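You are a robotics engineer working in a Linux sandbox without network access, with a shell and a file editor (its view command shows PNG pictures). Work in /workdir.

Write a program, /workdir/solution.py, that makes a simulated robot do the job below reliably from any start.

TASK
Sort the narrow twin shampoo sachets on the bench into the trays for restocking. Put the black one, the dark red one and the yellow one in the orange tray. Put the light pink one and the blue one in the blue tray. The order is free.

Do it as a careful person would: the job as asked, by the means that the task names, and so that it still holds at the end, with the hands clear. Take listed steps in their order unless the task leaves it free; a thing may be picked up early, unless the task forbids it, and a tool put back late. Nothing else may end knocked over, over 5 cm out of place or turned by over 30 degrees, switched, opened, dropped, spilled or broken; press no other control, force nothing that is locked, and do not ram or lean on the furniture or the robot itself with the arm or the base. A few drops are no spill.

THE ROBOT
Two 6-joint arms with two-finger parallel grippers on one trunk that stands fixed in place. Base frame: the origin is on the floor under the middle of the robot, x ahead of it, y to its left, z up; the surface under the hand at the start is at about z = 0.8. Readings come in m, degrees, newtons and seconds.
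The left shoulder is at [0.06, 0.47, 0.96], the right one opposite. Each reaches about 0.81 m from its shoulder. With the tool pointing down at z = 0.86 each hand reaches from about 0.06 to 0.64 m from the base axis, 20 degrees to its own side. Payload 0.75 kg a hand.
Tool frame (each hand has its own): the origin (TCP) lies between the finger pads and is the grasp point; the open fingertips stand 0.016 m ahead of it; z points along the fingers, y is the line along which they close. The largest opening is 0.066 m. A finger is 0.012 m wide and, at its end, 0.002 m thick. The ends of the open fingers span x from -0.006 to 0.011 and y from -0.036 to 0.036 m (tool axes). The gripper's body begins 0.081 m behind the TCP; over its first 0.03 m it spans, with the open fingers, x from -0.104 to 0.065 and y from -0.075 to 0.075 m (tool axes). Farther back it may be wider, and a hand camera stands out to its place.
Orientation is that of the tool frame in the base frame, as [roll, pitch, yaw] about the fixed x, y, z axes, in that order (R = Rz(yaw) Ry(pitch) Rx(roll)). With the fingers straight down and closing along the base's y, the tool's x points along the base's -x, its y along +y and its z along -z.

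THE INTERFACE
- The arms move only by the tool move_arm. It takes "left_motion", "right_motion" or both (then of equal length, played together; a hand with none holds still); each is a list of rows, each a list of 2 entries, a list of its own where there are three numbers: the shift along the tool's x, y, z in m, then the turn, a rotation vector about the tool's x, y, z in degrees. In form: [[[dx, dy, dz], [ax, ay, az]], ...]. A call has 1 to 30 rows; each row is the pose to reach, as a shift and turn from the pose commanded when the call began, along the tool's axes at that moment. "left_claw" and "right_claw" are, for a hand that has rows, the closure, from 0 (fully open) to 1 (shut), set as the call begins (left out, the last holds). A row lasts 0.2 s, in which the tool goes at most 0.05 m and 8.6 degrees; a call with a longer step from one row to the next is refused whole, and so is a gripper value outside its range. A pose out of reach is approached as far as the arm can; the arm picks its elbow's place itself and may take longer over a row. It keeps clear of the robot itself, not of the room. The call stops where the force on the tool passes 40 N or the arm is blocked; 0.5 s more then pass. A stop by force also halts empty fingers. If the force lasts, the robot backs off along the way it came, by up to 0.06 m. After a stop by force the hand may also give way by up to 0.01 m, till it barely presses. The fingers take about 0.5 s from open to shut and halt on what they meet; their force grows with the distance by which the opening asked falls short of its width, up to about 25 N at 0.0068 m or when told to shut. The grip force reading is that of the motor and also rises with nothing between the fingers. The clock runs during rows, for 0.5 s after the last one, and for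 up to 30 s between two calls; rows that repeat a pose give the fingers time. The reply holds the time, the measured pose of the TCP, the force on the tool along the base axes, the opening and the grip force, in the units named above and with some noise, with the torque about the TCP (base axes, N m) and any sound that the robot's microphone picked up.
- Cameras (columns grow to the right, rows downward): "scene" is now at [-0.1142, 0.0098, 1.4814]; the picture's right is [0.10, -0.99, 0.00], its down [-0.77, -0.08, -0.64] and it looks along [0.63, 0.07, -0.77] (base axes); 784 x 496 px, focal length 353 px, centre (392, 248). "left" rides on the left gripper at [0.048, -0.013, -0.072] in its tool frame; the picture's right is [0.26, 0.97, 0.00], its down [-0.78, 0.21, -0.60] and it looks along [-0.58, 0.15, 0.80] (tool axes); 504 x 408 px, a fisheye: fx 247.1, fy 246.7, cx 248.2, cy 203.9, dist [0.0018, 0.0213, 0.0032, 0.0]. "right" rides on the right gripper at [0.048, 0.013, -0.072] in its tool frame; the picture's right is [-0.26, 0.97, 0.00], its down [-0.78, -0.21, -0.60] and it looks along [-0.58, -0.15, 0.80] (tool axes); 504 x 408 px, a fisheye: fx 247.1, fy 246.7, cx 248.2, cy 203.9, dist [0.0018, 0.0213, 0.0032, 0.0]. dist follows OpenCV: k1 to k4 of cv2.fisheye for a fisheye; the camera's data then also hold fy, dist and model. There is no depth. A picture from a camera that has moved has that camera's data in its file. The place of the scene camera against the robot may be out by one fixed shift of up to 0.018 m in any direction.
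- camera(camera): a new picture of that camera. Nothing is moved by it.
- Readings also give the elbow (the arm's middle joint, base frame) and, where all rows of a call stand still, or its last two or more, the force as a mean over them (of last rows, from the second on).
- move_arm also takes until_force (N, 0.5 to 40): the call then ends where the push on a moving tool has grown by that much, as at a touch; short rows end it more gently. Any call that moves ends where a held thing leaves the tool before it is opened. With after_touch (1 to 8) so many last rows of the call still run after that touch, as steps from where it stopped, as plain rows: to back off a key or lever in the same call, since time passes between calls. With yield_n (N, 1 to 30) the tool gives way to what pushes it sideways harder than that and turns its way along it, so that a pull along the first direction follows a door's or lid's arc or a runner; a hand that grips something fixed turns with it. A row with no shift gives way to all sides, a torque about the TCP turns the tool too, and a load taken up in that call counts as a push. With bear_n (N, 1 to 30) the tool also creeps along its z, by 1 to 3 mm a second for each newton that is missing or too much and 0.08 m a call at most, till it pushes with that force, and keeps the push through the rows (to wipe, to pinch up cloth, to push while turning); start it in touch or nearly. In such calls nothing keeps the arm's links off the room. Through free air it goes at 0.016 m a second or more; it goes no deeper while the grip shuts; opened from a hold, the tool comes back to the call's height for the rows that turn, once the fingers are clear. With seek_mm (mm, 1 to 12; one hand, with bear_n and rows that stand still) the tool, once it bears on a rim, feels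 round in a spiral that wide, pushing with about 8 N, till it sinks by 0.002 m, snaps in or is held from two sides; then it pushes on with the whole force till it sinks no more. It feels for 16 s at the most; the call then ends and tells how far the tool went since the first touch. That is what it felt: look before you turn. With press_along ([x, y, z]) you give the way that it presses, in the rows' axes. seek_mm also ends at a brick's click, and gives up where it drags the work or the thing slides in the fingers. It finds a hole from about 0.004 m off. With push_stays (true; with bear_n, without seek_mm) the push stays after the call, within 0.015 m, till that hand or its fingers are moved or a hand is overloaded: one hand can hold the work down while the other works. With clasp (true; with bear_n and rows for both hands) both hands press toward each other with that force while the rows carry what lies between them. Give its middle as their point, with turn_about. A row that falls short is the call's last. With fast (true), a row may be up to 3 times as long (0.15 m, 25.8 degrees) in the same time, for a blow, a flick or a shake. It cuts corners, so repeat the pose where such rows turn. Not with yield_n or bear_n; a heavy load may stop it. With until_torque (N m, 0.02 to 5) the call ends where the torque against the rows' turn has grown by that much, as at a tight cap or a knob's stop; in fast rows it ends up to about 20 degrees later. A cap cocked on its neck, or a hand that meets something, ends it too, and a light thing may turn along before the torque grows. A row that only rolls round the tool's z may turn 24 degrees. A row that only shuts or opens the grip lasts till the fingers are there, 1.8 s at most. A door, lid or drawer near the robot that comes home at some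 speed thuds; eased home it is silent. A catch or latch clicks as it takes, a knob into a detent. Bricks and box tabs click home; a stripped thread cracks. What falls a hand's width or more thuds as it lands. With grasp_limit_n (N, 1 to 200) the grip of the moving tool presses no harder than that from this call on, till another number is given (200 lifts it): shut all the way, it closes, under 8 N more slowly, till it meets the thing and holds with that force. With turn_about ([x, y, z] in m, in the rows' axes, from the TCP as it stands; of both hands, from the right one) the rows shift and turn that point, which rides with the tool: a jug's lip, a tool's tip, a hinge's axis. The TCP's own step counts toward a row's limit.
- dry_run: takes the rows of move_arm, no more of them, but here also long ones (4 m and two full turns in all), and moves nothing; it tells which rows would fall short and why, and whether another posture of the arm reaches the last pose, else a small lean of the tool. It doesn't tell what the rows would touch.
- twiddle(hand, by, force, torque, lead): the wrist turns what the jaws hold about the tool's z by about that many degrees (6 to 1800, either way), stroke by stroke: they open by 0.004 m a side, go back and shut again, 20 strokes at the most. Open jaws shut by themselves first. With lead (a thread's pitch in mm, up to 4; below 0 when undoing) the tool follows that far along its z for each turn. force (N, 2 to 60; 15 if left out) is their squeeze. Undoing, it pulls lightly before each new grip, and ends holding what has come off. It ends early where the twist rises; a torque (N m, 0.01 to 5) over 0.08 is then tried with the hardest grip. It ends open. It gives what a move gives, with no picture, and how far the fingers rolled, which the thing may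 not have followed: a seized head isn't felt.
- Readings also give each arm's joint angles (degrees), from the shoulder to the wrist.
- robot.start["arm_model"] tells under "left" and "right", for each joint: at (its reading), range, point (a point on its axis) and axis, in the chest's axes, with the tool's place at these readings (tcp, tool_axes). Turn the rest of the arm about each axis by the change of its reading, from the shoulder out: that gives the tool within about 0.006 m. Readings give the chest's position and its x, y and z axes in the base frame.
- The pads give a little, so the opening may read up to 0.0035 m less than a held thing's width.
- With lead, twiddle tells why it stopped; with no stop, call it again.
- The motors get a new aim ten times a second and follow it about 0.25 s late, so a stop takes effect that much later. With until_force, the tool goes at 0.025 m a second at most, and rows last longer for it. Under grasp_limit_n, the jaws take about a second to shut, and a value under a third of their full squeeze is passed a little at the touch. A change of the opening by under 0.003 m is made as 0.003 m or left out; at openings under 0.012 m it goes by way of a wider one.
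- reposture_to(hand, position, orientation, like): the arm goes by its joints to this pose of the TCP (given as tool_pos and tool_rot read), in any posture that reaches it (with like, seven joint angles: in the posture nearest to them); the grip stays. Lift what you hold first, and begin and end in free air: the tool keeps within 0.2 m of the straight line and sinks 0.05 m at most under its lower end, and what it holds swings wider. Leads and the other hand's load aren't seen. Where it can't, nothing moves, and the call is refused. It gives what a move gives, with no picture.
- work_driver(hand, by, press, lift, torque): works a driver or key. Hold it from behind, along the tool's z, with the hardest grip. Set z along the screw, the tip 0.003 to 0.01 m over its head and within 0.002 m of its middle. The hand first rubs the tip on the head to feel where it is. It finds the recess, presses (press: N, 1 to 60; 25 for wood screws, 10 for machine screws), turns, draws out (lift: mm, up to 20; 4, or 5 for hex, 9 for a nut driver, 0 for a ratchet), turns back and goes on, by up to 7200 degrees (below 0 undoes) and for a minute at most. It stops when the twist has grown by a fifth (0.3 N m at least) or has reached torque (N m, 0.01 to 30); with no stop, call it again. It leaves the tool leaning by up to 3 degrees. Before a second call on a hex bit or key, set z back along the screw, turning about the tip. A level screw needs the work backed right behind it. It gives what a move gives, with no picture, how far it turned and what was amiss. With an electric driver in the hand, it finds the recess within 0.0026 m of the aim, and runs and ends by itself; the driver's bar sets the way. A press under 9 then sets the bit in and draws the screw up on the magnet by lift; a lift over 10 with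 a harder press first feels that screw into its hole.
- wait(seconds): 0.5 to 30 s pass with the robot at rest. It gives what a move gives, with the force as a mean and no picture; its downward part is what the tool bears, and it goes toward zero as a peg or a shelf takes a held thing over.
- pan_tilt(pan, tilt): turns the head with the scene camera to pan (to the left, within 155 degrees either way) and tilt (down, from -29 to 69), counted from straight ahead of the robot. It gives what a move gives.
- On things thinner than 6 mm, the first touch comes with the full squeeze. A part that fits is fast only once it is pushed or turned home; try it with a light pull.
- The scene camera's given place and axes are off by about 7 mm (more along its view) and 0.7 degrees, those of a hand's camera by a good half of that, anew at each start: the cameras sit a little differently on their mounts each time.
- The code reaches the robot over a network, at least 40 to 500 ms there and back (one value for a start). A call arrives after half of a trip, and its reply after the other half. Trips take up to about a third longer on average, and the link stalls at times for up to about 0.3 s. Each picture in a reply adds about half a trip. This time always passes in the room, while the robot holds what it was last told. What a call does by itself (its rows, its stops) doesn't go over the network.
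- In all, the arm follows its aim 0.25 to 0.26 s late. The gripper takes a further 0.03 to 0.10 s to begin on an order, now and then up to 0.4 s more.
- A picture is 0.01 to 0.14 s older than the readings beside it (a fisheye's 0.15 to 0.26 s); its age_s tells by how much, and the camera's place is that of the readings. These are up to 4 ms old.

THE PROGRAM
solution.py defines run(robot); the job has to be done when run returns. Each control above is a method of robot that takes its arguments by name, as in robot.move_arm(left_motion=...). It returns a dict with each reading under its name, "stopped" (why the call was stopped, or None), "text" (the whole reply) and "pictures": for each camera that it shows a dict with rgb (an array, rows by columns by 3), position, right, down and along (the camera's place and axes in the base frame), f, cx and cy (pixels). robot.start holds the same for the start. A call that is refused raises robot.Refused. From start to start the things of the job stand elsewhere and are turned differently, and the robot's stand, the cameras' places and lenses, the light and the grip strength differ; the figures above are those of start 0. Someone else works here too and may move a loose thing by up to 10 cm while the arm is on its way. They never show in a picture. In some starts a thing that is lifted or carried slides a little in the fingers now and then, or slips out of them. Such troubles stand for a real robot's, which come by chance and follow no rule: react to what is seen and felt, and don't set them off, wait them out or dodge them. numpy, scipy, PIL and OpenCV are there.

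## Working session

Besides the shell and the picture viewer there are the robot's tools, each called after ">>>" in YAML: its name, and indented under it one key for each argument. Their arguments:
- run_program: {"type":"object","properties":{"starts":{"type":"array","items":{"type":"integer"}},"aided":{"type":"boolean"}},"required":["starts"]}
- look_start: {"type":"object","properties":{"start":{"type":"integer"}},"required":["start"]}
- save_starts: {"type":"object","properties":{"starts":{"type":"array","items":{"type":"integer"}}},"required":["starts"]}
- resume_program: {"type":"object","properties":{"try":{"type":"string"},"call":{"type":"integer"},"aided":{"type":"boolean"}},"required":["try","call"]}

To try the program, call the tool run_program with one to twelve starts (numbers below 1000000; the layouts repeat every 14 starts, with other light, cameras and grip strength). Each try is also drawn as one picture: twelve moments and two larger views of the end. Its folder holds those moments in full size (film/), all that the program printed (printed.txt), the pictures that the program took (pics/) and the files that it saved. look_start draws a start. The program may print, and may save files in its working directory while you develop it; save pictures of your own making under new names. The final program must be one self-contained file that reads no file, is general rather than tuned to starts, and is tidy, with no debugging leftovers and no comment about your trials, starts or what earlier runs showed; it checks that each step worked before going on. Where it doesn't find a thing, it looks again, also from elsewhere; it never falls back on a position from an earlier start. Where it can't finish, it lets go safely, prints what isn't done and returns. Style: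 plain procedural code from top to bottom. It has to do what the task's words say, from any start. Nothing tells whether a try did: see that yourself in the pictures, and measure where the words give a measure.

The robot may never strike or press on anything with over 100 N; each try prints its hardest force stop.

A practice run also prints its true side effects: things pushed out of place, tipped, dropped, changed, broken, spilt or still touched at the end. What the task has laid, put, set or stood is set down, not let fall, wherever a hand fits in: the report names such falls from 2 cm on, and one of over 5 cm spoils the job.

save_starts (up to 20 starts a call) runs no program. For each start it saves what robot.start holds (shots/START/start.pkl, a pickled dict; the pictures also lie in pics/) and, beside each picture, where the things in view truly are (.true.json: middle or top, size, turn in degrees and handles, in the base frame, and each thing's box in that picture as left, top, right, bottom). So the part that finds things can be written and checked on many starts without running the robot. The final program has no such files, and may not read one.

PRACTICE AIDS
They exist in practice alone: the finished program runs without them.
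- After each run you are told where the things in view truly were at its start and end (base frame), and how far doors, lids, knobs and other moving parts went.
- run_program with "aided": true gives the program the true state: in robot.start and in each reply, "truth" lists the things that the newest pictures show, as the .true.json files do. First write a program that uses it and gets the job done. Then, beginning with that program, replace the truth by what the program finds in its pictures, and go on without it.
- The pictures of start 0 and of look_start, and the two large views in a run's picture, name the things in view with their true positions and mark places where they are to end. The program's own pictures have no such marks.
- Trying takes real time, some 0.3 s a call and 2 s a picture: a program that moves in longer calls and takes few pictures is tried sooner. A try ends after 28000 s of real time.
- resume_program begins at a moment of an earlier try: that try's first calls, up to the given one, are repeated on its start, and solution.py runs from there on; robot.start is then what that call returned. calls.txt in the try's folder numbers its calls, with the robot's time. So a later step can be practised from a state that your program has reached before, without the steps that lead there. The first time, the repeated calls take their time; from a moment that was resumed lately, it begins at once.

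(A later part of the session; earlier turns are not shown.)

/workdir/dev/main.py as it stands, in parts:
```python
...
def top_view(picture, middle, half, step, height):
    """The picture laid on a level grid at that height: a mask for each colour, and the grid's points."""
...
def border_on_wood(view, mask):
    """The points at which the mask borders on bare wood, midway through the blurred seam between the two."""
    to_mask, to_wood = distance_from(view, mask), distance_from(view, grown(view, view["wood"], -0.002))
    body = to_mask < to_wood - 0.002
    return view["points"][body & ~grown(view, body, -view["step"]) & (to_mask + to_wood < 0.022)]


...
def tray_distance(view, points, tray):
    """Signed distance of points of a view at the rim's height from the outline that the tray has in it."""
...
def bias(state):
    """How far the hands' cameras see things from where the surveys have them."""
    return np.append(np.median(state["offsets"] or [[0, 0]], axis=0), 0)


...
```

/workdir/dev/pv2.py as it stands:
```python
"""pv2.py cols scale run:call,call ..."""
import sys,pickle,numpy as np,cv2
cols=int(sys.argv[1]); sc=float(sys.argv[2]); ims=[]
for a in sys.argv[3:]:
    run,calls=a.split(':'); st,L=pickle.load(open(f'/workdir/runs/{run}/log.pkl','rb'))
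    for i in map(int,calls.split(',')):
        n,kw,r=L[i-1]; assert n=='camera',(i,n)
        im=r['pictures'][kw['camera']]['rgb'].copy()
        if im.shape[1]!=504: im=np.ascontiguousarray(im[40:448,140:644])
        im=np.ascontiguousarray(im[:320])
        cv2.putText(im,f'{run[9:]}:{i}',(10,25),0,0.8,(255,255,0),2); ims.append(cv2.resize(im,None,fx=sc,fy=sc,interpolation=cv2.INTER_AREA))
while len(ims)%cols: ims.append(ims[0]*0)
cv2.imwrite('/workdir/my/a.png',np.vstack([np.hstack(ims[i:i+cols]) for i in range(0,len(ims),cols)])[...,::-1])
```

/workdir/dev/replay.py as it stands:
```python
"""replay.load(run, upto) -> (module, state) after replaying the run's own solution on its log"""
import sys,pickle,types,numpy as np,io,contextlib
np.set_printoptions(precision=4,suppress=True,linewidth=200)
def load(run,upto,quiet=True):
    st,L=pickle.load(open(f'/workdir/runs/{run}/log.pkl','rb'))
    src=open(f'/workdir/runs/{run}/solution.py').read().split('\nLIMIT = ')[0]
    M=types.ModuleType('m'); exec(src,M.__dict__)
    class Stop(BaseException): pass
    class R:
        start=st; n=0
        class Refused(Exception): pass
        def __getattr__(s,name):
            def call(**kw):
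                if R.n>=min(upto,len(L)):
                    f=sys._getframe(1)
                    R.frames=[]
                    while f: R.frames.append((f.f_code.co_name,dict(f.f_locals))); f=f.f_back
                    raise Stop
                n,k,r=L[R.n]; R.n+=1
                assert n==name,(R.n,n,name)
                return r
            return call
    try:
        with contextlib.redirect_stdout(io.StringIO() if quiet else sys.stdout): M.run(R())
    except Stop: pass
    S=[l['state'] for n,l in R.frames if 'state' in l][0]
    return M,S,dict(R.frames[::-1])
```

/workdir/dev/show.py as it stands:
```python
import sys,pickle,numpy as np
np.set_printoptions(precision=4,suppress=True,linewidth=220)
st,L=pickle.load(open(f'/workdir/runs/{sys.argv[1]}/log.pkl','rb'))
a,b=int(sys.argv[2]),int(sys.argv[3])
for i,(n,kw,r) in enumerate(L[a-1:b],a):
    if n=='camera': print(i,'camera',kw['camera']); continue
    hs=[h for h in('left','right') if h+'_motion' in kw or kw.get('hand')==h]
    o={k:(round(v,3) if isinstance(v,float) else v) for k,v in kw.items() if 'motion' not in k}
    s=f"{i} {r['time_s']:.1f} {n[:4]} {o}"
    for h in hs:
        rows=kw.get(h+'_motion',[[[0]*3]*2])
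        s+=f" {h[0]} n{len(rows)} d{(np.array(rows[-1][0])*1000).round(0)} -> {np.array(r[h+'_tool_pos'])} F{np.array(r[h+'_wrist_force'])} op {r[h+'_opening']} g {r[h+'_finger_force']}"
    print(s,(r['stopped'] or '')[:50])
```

```bash
cd /workdir/dev; python show.py 017_start30 160 337 | cut -c1-210
```

```text
160 camera scene
161 289.5 move {} l n21 d[-221. -500.  225.] -> [ 0.4417 -0.0124  0.8953] F[-13.8  13.9   2.1] op 0.0659 g 0.1 
162 camera left
163 292.0 move {} l n4 d[-5. -8. 76.] -> [ 0.439  -0.064   0.8369] F[-13.2  16.3   4.1] op 0.0659 g 0.1 
164 camera left
165 294.3 move {} l n2 d[1. 1. 8.] -> [ 0.4417 -0.0679  0.8317] F[-16.5  17.9   2.4] op 0.0659 g 0.1 
166 camera left
167 296.5 move {} l n3 d[-24.   0.  19.] -> [ 0.444  -0.0991  0.83  ] F[-19.3  23.7   2.9] op 0.0659 g 0.0 
168 297.7 move {} l n2 d[ 2. -0.  2.] -> [ 0.4436 -0.0992  0.8265] F[-18.5  22.2   2.8] op 0.0659 g 0.0 
169 299.5 move {'bear_n': 4, 'press_along': [0.6402824904738792, -0.0016654789426004577, 0.7681377210972384]} l n5 d[0 0 0] -> [ 0.4441 -0.1001  0.8167] F[ 2.5 -2.2  5.2] op 0.0659 g 0.0 
170 301.3 move {'bear_n': 4, 'press_along': [0.6431331848569023, -0.007439858415198501, 0.7657181955801882]} l n5 d[0 0 0] -> [ 0.4452 -0.101   0.8124] F[-4.8  7.  10.3] op 0.0659 g 0.5 
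171 303.1 move {'bear_n': 4, 'press_along': [0.6484703666149617, -0.009971409180401025, 0.7611745887910435]} l n5 d[0 0 0] -> [ 0.4453 -0.101   0.8124] F[ 2.5 -0.9 10.4] op 0.0655 g 0.1 
172 camera left
173 305.3 move {} l n3 d[-31.   1. -39.] -> [ 0.44   -0.0945  0.8177] F[ 0.3 -1.2 -7.6] op 0.0659 g 0.2 
174 306.7 move {} l n3 d[-31.   5. -32.] -> [ 0.4455 -0.1022  0.8622] F[ 3.9 -4.5 -8.3] op 0.0659 g 0.0 
175 308.1 move {} l n3 d[47. -2.  4.] -> [ 0.4403 -0.0691  0.8356] F[ 17.5 -20.4  -6.2] op 0.0659 g 0.0 
176 camera left
177 310.3 move {} l n3 d[-24.   1.  19.] -> [ 0.449  -0.0996  0.8635] F[-19.   23.1  -0.1] op 0.0659 g 0.1 
178 311.5 move {} l n2 d[ 0. -5. -0.] -> [ 0.4443 -0.0997  0.8636] F[-18.7  24.5   0.8] op 0.0659 g 0.1 
179 313.3 move {} l n5 d[23. -1. 29.] -> [ 0.4445 -0.1025  0.8295] F[-4.   5.8  4.4] op 0.0659 g 0.1 
180 315.1 move {'bear_n': 4, 'press_along': [0.6443221319506146, -0.0016538161599772207, 0.7647524142954526]} l n5 d[0 0 0] -> [ 0.4447 -0.1029  0.8167] F[ 3.5 -3.4  6. ] op 0.0659 g 0.0 
181 316.8 move {'bear_n': 4, 'press_along': [0.6469857335271921, -0.0029223147559214136, 0.7624965053616632]} l n5 d[0 0 0] -> [ 0.4449 -0.1029  0.8127] F[-15.4  18.4  10.2] op 0.0655 g 0.1 
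182 318.6 move {'bear_n': 4, 'press_along': [0.6496461198166418, -0.004195643980120781, 0.7602251742600831]} l n5 d[0 0 0] -> [ 0.4452 -0.1032  0.8126] F[-1.   3.3  9.2] op 0.0655 g 0.0 
183 camera left
184 320.8 move {} l n3 d[-30.   1. -39.] -> [ 0.4399 -0.0972  0.8181] F[ 0.8 -0.7 -8.2] op 0.0659 g 0.1 
185 322.2 move {} l n3 d[-30.   4. -32.] -> [ 0.446  -0.1028  0.865 ] F[ 12.3 -14.2  -6.4] op 0.0659 g 0.1 
186 323.6 move {} l n3 d[48. -3.  6.] -> [ 0.4383 -0.0699  0.8325] F[ 13.9 -15.4  -6.9] op 0.0659 g 0.0 
187 camera left
188 325.8 move {} l n3 d[-24.   3.  19.] -> [ 0.4486 -0.1003  0.8611] F[-20.2  23.3   0.5] op 0.0659 g 0.1 
189 327.0 move {} l n2 d[ 1. -5. -1.] -> [ 0.4431 -0.1002  0.8601] F[-13.6  17.    0.7] op 0.0659 g 0.1 
190 328.8 move {} l n5 d[21. -0. 26.] -> [ 0.4425 -0.1012  0.8295] F[-9.9 10.6  3.5] op 0.0659 g 0.0 
191 330.6 move {'bear_n': 4, 'press_along': [0.6429669811780976, -0.002965233334793723, 0.7658881566560447]} l n5 d[0 0 0] -> [ 0.4424 -0.1016  0.8177] F[ 1.2 -2.2  5.7] op 0.0659 g 0.1 
192 332.4 move {'bear_n': 4, 'press_along': [0.6429859168414284, -0.0016808112172027475, 0.7658761555351099]} l n5 d[0 0 0] -> [ 0.4437 -0.1018  0.8125] F[-4.5  6.2  9.4] op 0.0655 g 0.1 
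193 334.2 move {'bear_n': 4, 'press_along': [0.6483609171211324, -0.004347233435288348, 0.7613207094985026]} l n5 d[0 0 0] -> [ 0.4438 -0.1018  0.8125] F[-8.2  9.9  9.4] op 0.0651 g 0.0 
194 camera left
195 336.3 move {} l n3 d[-30.   1. -39.] -> [ 0.4375 -0.0944  0.8189] F[ 1.  -0.3 -8.2] op 0.0659 g 0.0 
196 337.7 move {} l n3 d[-31.   5. -31.] -> [ 0.4433 -0.1033  0.8612] F[-0.8 -1.4 -7.9] op 0.0659 g 0.0 
197 339.3 move {} l n4 d[-34.  -6. -61.] -> [ 0.4358 -0.0936  0.9363] F[ 20.8 -26.9  -0.2] op 0.0659 g 0.0 
198 344.7 move {} l n23 d[ 325. -172. -517.] -> [0.2151 0.4782 1.1278] F[ 2.5 -0.4 -7.3] op 0.0659 g 0.0 
199 346.0 pan_ {'pan': 0, 'tilt': 48} 
200 camera scene
201 354.7 move {} r n17 d[-225.  357.  204.] -> [ 0.4455 -0.1225  0.9334] F[-18.3 -17.5  -5.3] op 0.0659 g 0.0 
202 camera right
203 357.1 move {} r n4 d[ 5. -5. 78.] -> [ 0.4543 -0.1259  0.8615] F[4.7 5.  6.3] op 0.0659 g 0.0 
204 camera right
205 359.4 move {} r n2 d[ 5.  3. 15.] -> [ 0.4527 -0.1311  0.8437] F[-5.2 -3.6  2.5] op 0.0659 g 0.1 
206 camera right
207 361.4 move {} r n2 d[-15.   0.  -1.] -> [ 0.4497 -0.12    0.8392] F[-17.5 -16.6  -0.5] op 0.0659 g 0.1 
208 362.8 move {} r n3 d[-4. -1. 13.] -> [ 0.4504 -0.1158  0.8276] F[-8.5 -9.5  2.4] op 0.0659 g 0.1 
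209 364.6 move {'bear_n': 4, 'press_along': [-0.0035536185613248912, -0.005641536407739547, 0.9999777721840022]} r n5 d[0 0 0] -> [ 0.4527 -0.113   0.8168] F[3.6 3.2 5.6] op 0.0659 g 0.1 
210 366.3 move {'bear_n': 4, 'press_along': [0.005151757793317884, 0.00304838313132531, 0.9999820832154561]} r n5 d[0 0 0] -> [ 0.4532 -0.1129  0.8148] F[ 7.8  7.2 10.9] op 0.0659 g 0.0 
211 368.1 move {'bear_n': 4, 'press_along': [0.00516144652803912, 0.004811730284287782, 0.9999751030507756]} r n5 d[0 0 0] -> [ 0.4531 -0.1129  0.8148] F[5.7 5.1 7.9] op 0.0659 g 0.0 
212 camera right
213 370.0 move {} r n2 d[ 0. -0. -4.] -> [ 0.453  -0.1129  0.8148] F[4.6 3.1 3.9] op 0.0659 g 0.1 
214 372.0 move {'right_claw': 0.952} r n1 d[0 0 0] -> [ 0.4529 -0.1139  0.8152] F[-2.  -2.3  3.8] op 0.0044 g 0.9 stopped in row 1 (right hand): the held thing left
215 373.6 move {'right_claw': 0.952} r n1 d[0 0 0] -> [ 0.4531 -0.114   0.8153] F[-3.3 -2.8  0.6] op 0.0019 g 32.7 
216 377.0 move {} r n6 d[   5.   -4. -135.] -> [ 0.4524 -0.115   0.9384] F[ 1.2  2.5 -5.4] op 0.0041 g 0.8 
217 379.2 move {} r n2 d[ -0.  -1. -12.] -> [ 0.4542 -0.1142  0.9503] F[19.7 17.2  2.5] op 0.0019 g 32.3 
218 381.6 move {} r n8 d[-159.  122.   -9.] -> [0.319  0.035  0.9646] F[-12.8 -26.9  -8.2] op 0.003 g 1.0 
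219 382.8 move {} r n2 d[ 2.  1. 14.] -> [0.3179 0.0365 0.9546] F[-1.7 -3.   2.8] op 0.003 g 1.0 
220 384.6 move {} r n5 d[ -3.   3. 104.] -> [0.3236 0.047  0.8526] F[3.1 6.6 5.8] op 0.003 g 0.8 
221 386.3 move {} r n5 d[ 2.  0. 31.] -> [0.3247 0.045  0.8213] F[0.2 2.9 4.7] op 0.003 g 1.2 
222 388.2 move {'right_claw': 0.0} r n1 d[0 0 0] -> [0.3243 0.0445 0.8203] F[ -8.  -15.5  -2. ] op 0.0659 g 0.1 
223 390.0 move {} r n5 d[   0.   -5. -110.] -> [0.3198 0.0345 0.9047] F[ 1.1  2.  -7. ] op 0.0659 g 0.1 
224 391.1 move {} r n2 d[ -5.  -0. -25.] -> [0.3216 0.0393 0.932 ] F[-4.  -8.  -8.8] op 0.0659 g 0.0 
225 395.9 move {} r n20 d[ 486. -159. -218.] -> [ 0.2207 -0.4788  1.122 ] F[  1.3   1.  -10.4] op 0.0659 g 0.0 
226 397.2 pan_ {'pan': 0, 'tilt': 48} 
227 camera scene
228 405.5 move {} l n18 d[ -94. -430.  199.] -> [0.3092 0.0494 0.9314] F[-8.9 17.5 -3.4] op 0.0659 g 0.0 
229 camera left
230 407.8 move {} l n4 d[ 15. -12.  75.] -> [0.3151 0.0335 0.8621] F[ 1.5 -2.3  5.8] op 0.0659 g 0.0 
231 camera left
232 410.0 move {} l n2 d[ 4.  5. 16.] -> [0.3094 0.0333 0.8445] F[ 2.4 -3.2  4.1] op 0.0659 g 0.0 
233 camera left
234 412.0 move {} l n2 d[-13.   3.   1.] -> [0.3087 0.0473 0.8305] F[  6.6 -14.2  -2. ] op 0.0659 g 0.0 
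235 413.2 move {} l n2 d[-1. -5.  0.] -> [0.3137 0.0467 0.8274] F[  8.3 -15.5  -3.6] op 0.0659 g 0.1 
236 414.4 move {} l n2 d[ 1. -0.  1.] -> [0.3137 0.0464 0.8269] F[  7.7 -14.3  -3.2] op 0.0659 g 0.1 
237 416.2 move {'bear_n': 4, 'press_along': [-0.0010291061221957675, -0.002702271702289673, 0.999995819325379]} l n5 d[0 0 0] -> [0.316  0.0441 0.8239] F[ 3.4 -8.   1.8] op 0.0659 g 0.0 
238 418.0 move {'bear_n': 4, 'press_along': [-0.015037281201992861, 0.01832814928789569, 0.9997189400615218]} l n5 d[0 0 0] -> [0.3175 0.0428 0.8163] F[ 0.9 -2.4  8.6] op 0.0659 g 0.0 
239 419.7 move {'bear_n': 4, 'press_along': [-0.022055287805150807, 0.028860236347283425, 0.999340107790041]} l n5 d[0 0 0] -> [0.3177 0.0427 0.8162] F[-2.2  3.3  9.5] op 0.0659 g 0.7 
240 camera left
241 421.7 move {} l n2 d[-0. -0. -5.] -> [0.3176 0.0428 0.8162] F[-0.4 -2.7  6.3] op 0.0659 g 0.2 
242 423.8 move {'left_claw': 0.952} l n1 d[0 0 0] -> [0.3173 0.0427 0.8162] F[ 4.2 -9.5 10.8] op 0.0044 g 1.7 
243 426.2 move {} l n6 d[  -4.   -8. -133.] -> [0.3153 0.0458 0.9298] F[ 1.8 -4.2 -6. ] op 0.0019 g 33.6 
244 427.9 move {} l n2 d[  0.  -4. -20.] -> [0.3178 0.042  0.9485] F[-0.9 -0.9 -7.1] op 0.0041 g 0.0 
245 429.4 move {'left_claw': 1} l n1 d[0 0 0] -> [0.3178 0.0418 0.9493] F[ 4.1 -8.5 -3.9] op 0.0 g 26.1 
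246 430.8 move {'left_claw': 0.0} l n1 d[0 0 0] -> [0.3178 0.0417 0.9499] F[ 1.5 -2.7 -6.2] op 0.0659 g 0.0 
247 435.0 move {} l n17 d[-323.  292. -189.] -> [0.2197 0.4766 1.1253] F[ 4.1 -2.6 -7.1] op 0.0659 g 0.0 
248 436.3 pan_ {'pan': 0, 'tilt': 48} 
249 camera scene
250 445.3 move {} l n19 d[ -58. -484.  177.] -> [ 0.2808 -0.0002  0.9401] F[-8.6 20.6 -4.3] op 0.0659 g 0.0 
251 camera left
252 447.7 move {} l n4 d[18. -3. 83.] -> [ 0.2811 -0.014   0.8601] F[ 2.3 -2.6  5.5] op 0.0659 g 0.2 
253 camera left
254 449.9 move {} l n2 d[ 5.  5. 14.] -> [ 0.2754 -0.0144  0.8445] F[ 2.4 -4.4  4.8] op 0.0659 g 0.1 
255 camera left
256 451.9 move {} l n2 d[-16.   0.   1.] -> [ 0.2815 -0.0019  0.8322] F[ 4.  -9.2 -1.4] op 0.0659 g 0.0 
257 453.1 move {} l n2 d[-3. -3.  0.] -> [ 0.2856 -0.0018  0.8314] F[ 3.7 -9.1 -1.2] op 0.0659 g 0.0 
258 454.4 move {} l n2 d[ 0. -0.  5.] -> [ 0.2861 -0.0026  0.8295] F[  5.2 -12.    0.4] op 0.0659 g 0.0 
259 456.2 move {'bear_n': 4, 'press_along': [-0.004467595065726158, 0.0017290127885006283, 0.9999885254887207]} l n5 d[0 0 0] -> [ 0.2888 -0.0058  0.8258] F[ 0.4 -0.9  5.9] op 0.0659 g 0.1 
260 458.0 move {'bear_n': 4, 'press_along': [-0.013197446765977078, 0.020935217531616666, 0.9996937251307338]} l n5 d[0 0 0] -> [ 0.2897 -0.0056  0.8161] F[ 2.1 -6.1 14.2] op 0.0659 g 0.2 
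261 459.8 move {'bear_n': 4, 'press_along': [-0.013195920932397989, 0.024422218580530522, 0.9996146372029328]} l n5 d[0 0 0] -> [ 0.2897 -0.0055  0.8161] F[-0.3 -1.9  8.1] op 0.0659 g 0.5 
262 camera left
263 461.7 move {} l n2 d[-0. -0. -4.] -> [ 0.2896 -0.0048  0.8161] F[-2.9  6.3  2.1] op 0.0659 g 0.0 
264 463.8 move {'left_claw': 0.952} l n1 d[0 0 0] -> [ 0.2895 -0.0053  0.8168] F[ 0.4 -2.   5.2] op 0.0019 g 32.7 
265 466.5 move {} l n6 d[  -6.   -7. -133.] -> [ 0.2892 -0.0026  0.927 ] F[  6.1 -13.3  -3.7] op 0.0041 g 0.4 
266 467.7 move {} l n2 d[  0.  -2. -23.] -> [ 0.2902 -0.0042  0.947 ] F[ 2.  -3.  -6.6] op 0.0033 g 0.3 
267 468.9 move {'left_claw': 1} l n1 d[0 0 0] -> [ 0.2904 -0.0047  0.9478] F[ 0.8 -0.6 -1.9] op 0.0015 g 33.1 
268 474.4 move {} l n23 d[-336.  -80.    4.] -> [0.5703 0.1913 0.9803] F[-18.6   9.2  -4. ] op 0.0011 g 33.7 
269 475.6 move {} l n2 d[ 4. -3. 18.] -> [0.5757 0.1932 0.9609] F[-17.7  10.6  -1.9] op 0.0011 g 33.3 
270 camera left
271 479.7 move {} l n13 d[-206. -277.  -60.] -> [ 0.2869 -0.0022  0.9489] F[-9.9 21.3 -4.3] op 0.0007 g 32.6 
272 481.4 move {} l n5 d[-7. -6. 97.] -> [ 0.2859 -0.0033  0.8567] F[ 0.3 -2.2  6.1] op 0.0007 g 33.3 
273 483.4 move {} l n6 d[-1. -3. 36.] -> [ 0.2841 -0.0027  0.8203] F[-3.8  6.3  4. ] op 0.0007 g 32.4 
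274 484.8 move {'left_claw': 0.0} l n1 d[0 0 0] -> [ 0.2846 -0.0023  0.8193] F[ 0.3 -1.5  5.8] op 0.0659 g 0.1 
275 486.6 move {} l n5 d[   6.    3. -110.] -> [0.283  0.0012 0.9052] F[ 0.5 -0.9 -8.9] op 0.0659 g 0.0 
276 487.8 move {} l n2 d[  0.   3. -25.] -> [ 0.286  -0.0024  0.9319] F[-0.3 -1.2 -7.2] op 0.0659 g 0.1 
277 492.9 move {} l n22 d[ 315. -362. -191.] -> [0.2148 0.4786 1.1229] F[ 2.8 -1.2 -7.2] op 0.0659 g 0.1 
278 494.2 pan_ {'pan': 0, 'tilt': 48} 
279 camera scene
280 502.9 move {} l n19 d[ -92. -468.  186.] -> [0.3158 0.0132 0.9378] F[-9.7 19.8 -3.4] op 0.0659 g 0.1 
281 camera left
282 505.2 move {} l n4 d[-3. -8. 81.] -> [0.3141 0.0109 0.8609] F[ 0.2 -2.1  5.3] op 0.0659 g 0.0 
283 camera left
284 507.6 move {} l n2 d[ 3. -0. 15.] -> [0.3129 0.0174 0.8424] F[-10.6  17.4   0.1] op 0.0659 g 0.0 
285 camera left
286 509.6 move {} l n2 d[-19.   4.  -1.] -> [ 0.3166 -0.0006  0.842 ] F[-9.6 20.1 -0.3] op 0.0659 g 0.0 
287 511.1 move {} l n3 d[-3. -2. 16.] -> [ 0.3139 -0.0054  0.8282] F[ 1.5 -1.5  5.4] op 0.0659 g 0.1 
288 512.9 move {'bear_n': 4, 'press_along': [0.005296692187070817, -0.0019156373833028291, 0.9999841375668369]} l n5 d[0 0 0] -> [ 0.3141 -0.0053  0.8152] F[ 0.3 -2.6  8.7] op 0.0659 g 0.1 
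289 514.7 move {'bear_n': 4, 'press_along': [0.007093725387550263, -0.003762561019999695, 0.9999677605776583]} l n5 d[0 0 0] -> [ 0.3142 -0.0054  0.8151] F[ 2.7 -7.  10. ] op 0.0659 g 0.1 
290 camera left
291 516.7 move {} l n2 d[ 0.  0. -5.] -> [ 0.314  -0.0053  0.8152] F[0.1 0.1 4.3] op 0.0659 g 0.2 
292 518.8 move {'left_claw': 0.952} l n1 d[0 0 0] -> [ 0.3131 -0.0047  0.8149] F[ 3.2 -5.9  4.6] op 0.0019 g 31.4 
293 521.3 move {} l n6 d[   6.    4. -135.] -> [ 0.3119 -0.0019  0.9266] F[ 0.2  0.9 -6.8] op 0.0019 g 26.4 
294 523.0 move {} l n2 d[ -1.   2. -24.] -> [ 0.3125 -0.0042  0.9489] F[ 1.1 -2.7 -7. ] op 0.0037 g 0.0 
295 524.5 move {'left_claw': 1} l n1 d[0 0 0] -> [ 0.3129 -0.0046  0.9509] F[ 0.  -0.2 -7.5] op 0.0 g 25.7 
296 525.9 move {'left_claw': 0.0} l n1 d[0 0 0] -> [ 0.3129 -0.0045  0.9516] F[  7.3 -14.8  -1.2] op 0.0659 g 0.1 
297 530.4 move {} l n19 d[ 469. -141. -162.] -> [0.2176 0.4768 1.1231] F[ 3.6 -1.  -6.2] op 0.0659 g 0.0 
298 531.8 pan_ {'pan': 0, 'tilt': 48} 
299 camera scene
300 540.2 move {} l n18 d[-116. -440.  185.] -> [0.3308 0.0393 0.9406] F[-10.9  18.8  -3.6] op 0.0659 g 0.2 
301 camera left
302 542.6 move {} l n4 d[-9.  2. 84.] -> [0.3353 0.0307 0.8603] F[ 0.8 -2.8  5.4] op 0.0659 g 0.1 
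303 camera left
304 544.8 move {} l n2 d[ 3. -5. 14.] -> [0.3305 0.0352 0.8428] F[ 1.9 -5.6  3.8] op 0.0659 g 0.1 
305 camera left
306 546.8 move {} l n2 d[-13.   0.  -1.] -> [0.3276 0.0258 0.8421] F[-9.2 17.9  0.1] op 0.0659 g 0.1 
307 548.2 move {} l n3 d[-4. -0. 16.] -> [0.3258 0.0218 0.8283] F[-3.2  6.6  4.1] op 0.0659 g 0.1 
308 550.0 move {'bear_n': 4, 'press_along': [0.0022954487360775343, 0.003992633841350052, 0.9999893948388198]} l n5 d[0 0 0] -> [0.3272 0.0198 0.8156] F[ 2.2 -2.3  6.3] op 0.0659 g 0.0 
309 551.8 move {'bear_n': 4, 'press_along': [0.00579233042046371, -0.004749789860638291, 0.9999719438087147]} l n5 d[0 0 0] -> [0.3273 0.0197 0.8149] F[ 2.6 -4.1 10.1] op 0.0651 g 0.1 
310 camera left
311 553.7 move {} l n2 d[ 0.  0. -5.] -> [0.3269 0.02   0.815 ] F[-1.3  2.4  3.2] op 0.0659 g 0.2 
312 555.8 move {'left_claw': 0.952} l n1 d[0 0 0] -> [0.3268 0.0206 0.8146] F[ 2.3 -1.6  4.5] op 0.0019 g 31.4 
313 558.3 move {} l n6 d[   6.    4. -135.] -> [0.3243 0.0238 0.9278] F[ 0.9  0.  -9.5] op 0.0041 g 1.4 
314 560.0 move {} l n2 d[ -1.   3. -22.] -> [0.3265 0.0201 0.9497] F[  5.9 -11.5   0. ] op 0.0044 g 1.5 
315 564.0 move {} l n12 d[246. 176.   4.] -> [0.5715 0.1931 0.979 ] F[-13.4   5.4  -1.7] op 0.0015 g 31.1 
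316 565.2 move {} l n2 d[ 5. -5. 17.] -> [0.5741 0.195  0.9612] F[-11.6   8.1   0.4] op 0.003 g 0.4 
317 camera left
318 566.8 move {'left_claw': 1} l n1 d[0 0 0] -> [0.5748 0.1945 0.961 ] F[-19.5  10.9   0.8] op 0.0015 g 33.5 
319 570.0 move {} l n12 d[-180. -239.  -44.] -> [0.3296 0.0239 0.9469] F[-10.7  21.2  -0.3] op 0.0015 g 32.6 
320 571.8 move {} l n5 d[-7. -6. 96.] -> [0.3258 0.0219 0.8545] F[ 1.9 -2.7  5. ] op 0.0007 g 33.4 
321 573.8 move {} l n6 d[ 0. -1. 34.] -> [0.3263 0.0214 0.8229] F[ 0.1 -1.5  6. ] op 0.0004 g 29.7 
322 575.2 move {'left_claw': 0.0} l n1 d[0 0 0] -> [0.3271 0.0222 0.8221] F[-0.4 -0.5  5.3] op 0.0659 g 0.1 
323 577.0 move {} l n5 d[   5.    2. -108.] -> [0.3249 0.0256 0.9033] F[ 0.  -0.2 -7.8] op 0.0659 g 0.1 
324 578.2 move {} l n2 d[ -0.   3. -27.] -> [0.328  0.0204 0.9315] F[ 1.7 -1.  -8.8] op 0.0659 g 0.2 
325 582.6 move {} l n18 d[ 396. -251. -184.] -> [0.2154 0.4806 1.1246] F[ 3.5 -0.9 -7.1] op 0.0659 g 0.0 
326 583.8 pan_ {'pan': 0, 'tilt': 48} 
327 camera scene
328 589.5 pan_ {'pan': 25, 'tilt': 48} 
329 camera scene
330 595.0 pan_ {'pan': -25, 'tilt': 48} 
331 camera scene
332 602.4 move {} l n14 d[-175. -316.   48.] -> [0.3899 0.1642 1.0812] F[-13.6  14.3 -10.8] op 0.0659 g 0.0 
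333 camera left
334 609.2 move {} l n13 d[169. 308. -38.] -> [0.2228 0.4677 1.1317] F[ 9.  -2.1  6.8] op 0.0659 g 0.2 
335 612.9 move {} r n14 d[-172.  313.   52.] -> [ 0.3918 -0.165   1.0756] F[-16.1 -17.3 -12.1] op 0.0659 g 0.1 
336 camera right
337 620.0 move {} r n13 d[ 170. -307.  -45.] -> [ 0.2232 -0.4673  1.1314] F[8.5 2.2 9. ] op 0.0659 g 0.0 
```

```bash
cd /workdir/dev; python pv2.py 3 0.85 017_start30:166,172,183,212,240,262,270,290,317
```

```text
(no output)
```

View /workdir/my/a.png

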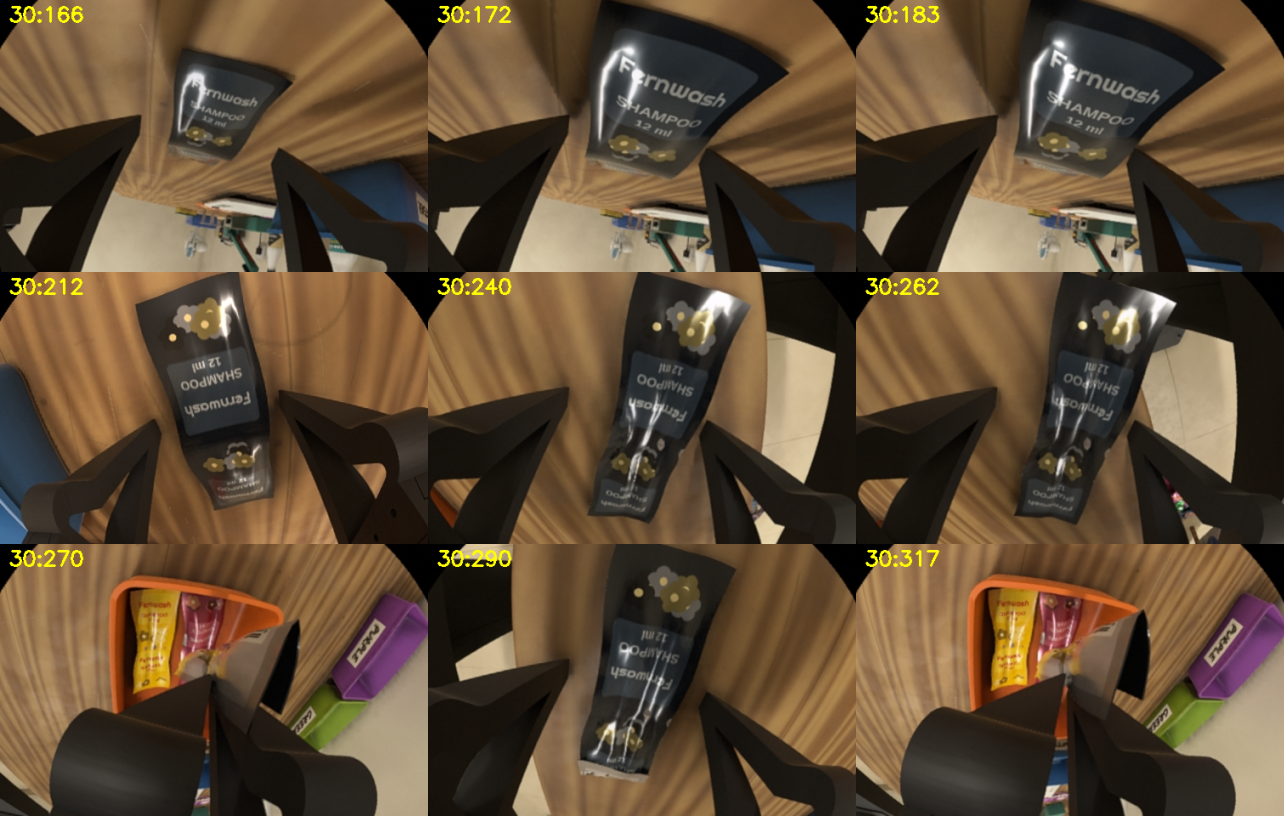

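```bash
cd /workdir; ls runs | tr '\n' ' '; echo; grep -l grasp_limit runs/*/solution.py | tr '\n' ' '; echo; grep -h "grasp_limit" runs/*/solution.py | sort | uniq -c; grep -h "^PINCH_OPENING\|^GRIP" runs/*/solution.py | sort | uniq -c; ls dev | tr '\n' ' '; cat dev/grips.py dev/held.py dev/flat.py
```

```text
002_start0 003_start0 004_start3 005_start0 006_start0 006_start1 006_start10 006_start11 006_start2 006_start3 006_start4 006_start5 006_start6 006_start7 006_start8 006_start9 007_start0 008_start0 009_start1 009_start2 009_start6 009_start7 010_start12 010_start13 010_start17 010_start18 010_start19 010_start22 010_start23 010_start24 011_start19 011_start24 012_start13 012_start16 012_start18 012_start20 012_start21 012_start22 012_start23 012_start25 013_start13 014_start20 015_start23 016_start13 016_start16 016_start18 016_start20 016_start21 016_start22 017_start28 017_start29 017_start30 017_start31 017_start32 017_start33 017_start34 
runs/002_start0/solution.py runs/005_start0/solution.py runs/006_start0/solution.py runs/006_start1/solution.py runs/006_start10/solution.py runs/006_start11/solution.py runs/006_start2/solution.py runs/006_start3/solution.py runs/006_start4/solution.py runs/006_start5/solution.py runs/006_start6/solution.py runs/006_start7/solution.py runs/006_start8/solution.py runs/006_start9/solution.py runs/007_start0/solution.py runs/008_start0/solution.py runs/009_start1/solution.py runs/009_start2/solution.py runs/009_start6/solution.py runs/009_start7/solution.py runs/010_start12/solution.py runs/010_start13/solution.py runs/010_start17/solution.py runs/010_start18/solution.py runs/010_start19/solution.py runs/010_start22/solution.py runs/010_start23/solution.py runs/010_start24/solution.py runs/011_start19/solution.py runs/011_start24/solution.py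 
      1             still(hand, 1, **{hand + "_claw": 1.0}, grasp_limit_n=limit)
     14         **{hand + "_motion": rows, hand + "_claw": 1 - width / FULL_OPENING}, grasp_limit_n=GRIP_FORCE)
      2         stand(state, hand, 1, **{hand + "_claw": 1 - GAP[0] / FULL_OPENING}, grasp_limit_n=GRIP_FORCE)
     10         stand(state, hand, 1, **{hand + "_claw": 1 - width / FULL_OPENING}, grasp_limit_n=GRIP_FORCE)
      1     st.r=robot.move_arm(right_motion=[[[0,0,0],[0,0,0]]]*5,right_claw=1,grasp_limit_n=6); print(st.r['text'])
      5     stand(state, hand, 1, **{hand + "_claw": 1 - width / FULL_OPENING}, grasp_limit_n=GRIP_FORCE)
      1 GRIP_FORCE = 12
     14 GRIP_FORCE = 15
     14 GRIP_FORCE = 8
      7 PINCH_OPENING = 0.0032  # holds a sachet doubled up without creasing it
     14 PINCH_OPENING = 0.004  # holds a sachet doubled up without creasing it
calib.py cams.py crawl.py e1.py e2.py e3.py e4.py e5.py e6.py e7.py ed.py flat.py grips.py held.py land.py lib0.py lib1.py main.py main_sweep.py main_v1.py main_v2.py main_v3.py main_v4.py main_v5.py main_v6.py mont.py p1.py pile.py pv.py pv2.py rel.py replay.py show.py t1.py t10.py t11.py t12.py t13.py t14.py t15.py t16.py t17.py t18.py t19.py t2.py t20.py t21.py t22.py t23.py t24.py t25.py t3.py t4.py t5.py t6.py t7.py t8.py t9.py vis0.py wrap.py """each pinch: force and how far out the sachet sits, from the pinch to the release"""
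import sys,pickle,glob,numpy as np
from scipy.spatial.transform import Rotation
np.set_printoptions(precision=0,suppress=True,linewidth=220)
for pre in sys.argv[1:]:
  for f in sorted(glob.glob(f'/workdir/runs/{pre}*/log.pkl')):
    st,L=pickle.load(open(f,'rb')); run=f.split('/')[-2]; cur=None
    for i,(n,kw,r) in enumerate(L):
        if n!='move_arm': continue
        h='left' if 'left_motion' in kw else 'right'
        p=np.array(r[h+'_tool_pos']); A=Rotation.from_euler('xyz',r[h+'_tool_rot'],degrees=True).as_matrix()
        T=[t for t in r.get('truth',[]) if t['name'].startswith('sham')]
        t=min(T,key=lambda t:np.linalg.norm(t['centre']-p)) if T else None
        c=1000*(t['centre']-p)@A if t else np.full(3,np.nan)
        if r[h+'_opening']<0.015:
            if cur is None: cur=[i+1,pre_y]
            cur.append((1000*r[h+'_opening'],r[h+'_finger_force'],c[2],c[1]))
        else:
            pre_y=c[1]
            if cur is not None:
                a=np.array(cur[2:]); w=''
                k=min(i+4,len(L)-1)
                while 'truth' not in L[k][2]: k-=1
                T=[t for t in L[k][2]['truth'] if t['name'].startswith('sham') and 'corners' in t]
                print(run,cur[0],'y%3.0f'%cur[1],'op %.1f'%a[0,0],'g',' '.join('%.1f'%x for x in a[:,1][:9]),'| z',' '.join('%.0f'%x for x in a[:,2][:9]),'SLIP' if np.nanmax(a[:,2])>60 else ''); cur=None
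"""held.py run a b : the sachet nearest the TCP, in tool axes"""
import sys,pickle,numpy as np
from scipy.spatial.transform import Rotation
np.set_printoptions(precision=0,suppress=True,linewidth=220)
st,L=pickle.load(open(f'/workdir/runs/{sys.argv[1]}/log.pkl','rb'))
a,b=int(sys.argv[2]),int(sys.argv[3])
for i,(n,kw,r) in enumerate(L[a-1:b],a):
    if n!='move_arm': continue
    h='left' if 'left_motion' in kw else 'right'
    p=np.array(r[h+'_tool_pos']); A=Rotation.from_euler('xyz',r[h+'_tool_rot'],degrees=True).as_matrix()
    T=[t for t in r.get('truth',[]) if t['name'].startswith('sham')]
    t=min(T,key=lambda t:np.linalg.norm(t['centre']-p)) if T else None
    s=f"{i} {r['time_s']:.1f} z{1000*(p[2]-.8):.0f} op{1000*r[h+'_opening']:.1f} g{r[h+'_finger_force']}"
    if t: s+=f" c{1000*(t['centre']-p)@A} "+(' '.join(str(1000*(np.array(c)-p)@A) for c in t['corners']) if 'corners' in t else '')
    print(s,(r['stopped'] or '')[:60])
import pickle,sys,glob,numpy as np
def sach(r): return [t for t in r.get('truth',[]) if t['name'].startswith('sham')]
def shape(t):
    if 'corners' not in t: return 'fresh'
    c=np.array(t['corners']); s=np.sort(np.linalg.norm(c-np.roll(c,1,0),axis=1))*1000
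    return f"{s[0]:.0f}/{s[1]:.0f}x{s[2]:.0f}/{s[3]:.0f} top {1000*(t['top_z']-0.8):.0f}"
if __name__=='__main__':
  for f in sorted(sum([glob.glob(f'../runs/{a}*/log.pkl') for a in sys.argv[1:]],[])):
    st,L=pickle.load(open(f,'rb')); print(f); last=st
    for i,(n,kw,r) in enumerate(L):
        if n=='camera': continue
        for h in('left','right'):
            if last[h+'_opening']<0.016 and r[h+'_opening']>0.04 and sach(last):
                p=np.array(last[h+'_tool_pos']); S=sach(last)
                k=int(np.argmin([np.linalg.norm(np.array(t['centre'])-p) for t in S]))
                later=[sach(x[2]) for x in L[i+3:i+25] if len(sach(x[2]))==len(S)]
                if not later: continue
                mv=sum(np.linalg.norm(np.subtract(a[k]['centre'],b[k]['centre'])) for a,b in zip(later,later[1:]))
                print(f"  {i+1} {h[0]} op {last[h+'_opening']} k{k} held {shape(S[k])} z {1000*(S[k]['centre'][2]-.8):.0f} -> {shape(later[-1][k])} z {1000*(later[-1][k]['centre'][2]-.8):.0f} jump {1000*np.linalg.norm(np.subtract(S[k]['centre'][:2],later[0][k]['centre'][:2])):.0f} moves {1000*mv:.0f}")
        last=r
```

```bash
cd /workdir/dev; cat > t30.py <<'E'
import replay,numpy as np,cv2,sys
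from scipy.optimize import least_squares
ims=[]
for upto in (270,317):
    M,S,F=replay.load('017_start30',upto)
    pic=S['picture']; exp=S['trays']['orange tray']+M.bias(S)
    view=M.top_view(pic,exp,0.26,0.002,M.RIM_Z)
    name='orange tray'
    border=M.border_on_wood(view,view[name])
    im=np.zeros(view['seen'].shape+(3,),np.uint8); im[view['seen']]=60; im[view['wood']]=(60,110,150); im[view[name]]=(0,100,255)
    for p in border:
        i,j=np.round((p-view['points'][0,0])/0.002).astype(int); im[i,j]=(255,255,255)
    d=M.tray_distance(view,view['points'],exp); im[np.abs(d)<0.001]=(0,255,0)
    near=border[np.abs(M.tray_distance(view,border,exp))<0.05]
    fit=np.append(exp,0.)
    for scale in (0.01,0.003):
        fit=least_squares(lambda q: np.concatenate([M.tray_distance(view,near,q)-q[3],np.tile(0.1*(q[:2]-exp[:2]),16),np.full(9,q[3])]),fit,loss='cauchy',f_scale=scale,x_scale=[.001,.001,1,.001]).x
    distance=M.tray_distance(view,view['points'][::2,::2],fit)-fit[3]
    own,wood=view[name][::2,::2],view['wood'][::2,::2]
    inside,outside=distance<-0.006,(distance>0.008)&(distance<0.04)
    print(exp,fit,(own&inside).sum(),(wood&inside).sum(),(own&outside).sum())
    d=M.tray_distance(view,view['points'],fit); im[np.abs(d)<0.001]=(255,0,0)
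    ims.append(cv2.resize(im[::-1,::-1],None,fx=2,fy=2,interpolation=0))
cv2.imwrite('/workdir/my/a.png',np.hstack(ims))
E
python t30.py
```

```text
[  0.6074   0.1093 269.2777] [  0.5982   0.1154 269.3041  -0.0013] 220 151 0
[  0.6092   0.1098 269.2042] [  0.6032   0.1126 268.2612   0.0011] 180 217 0
```

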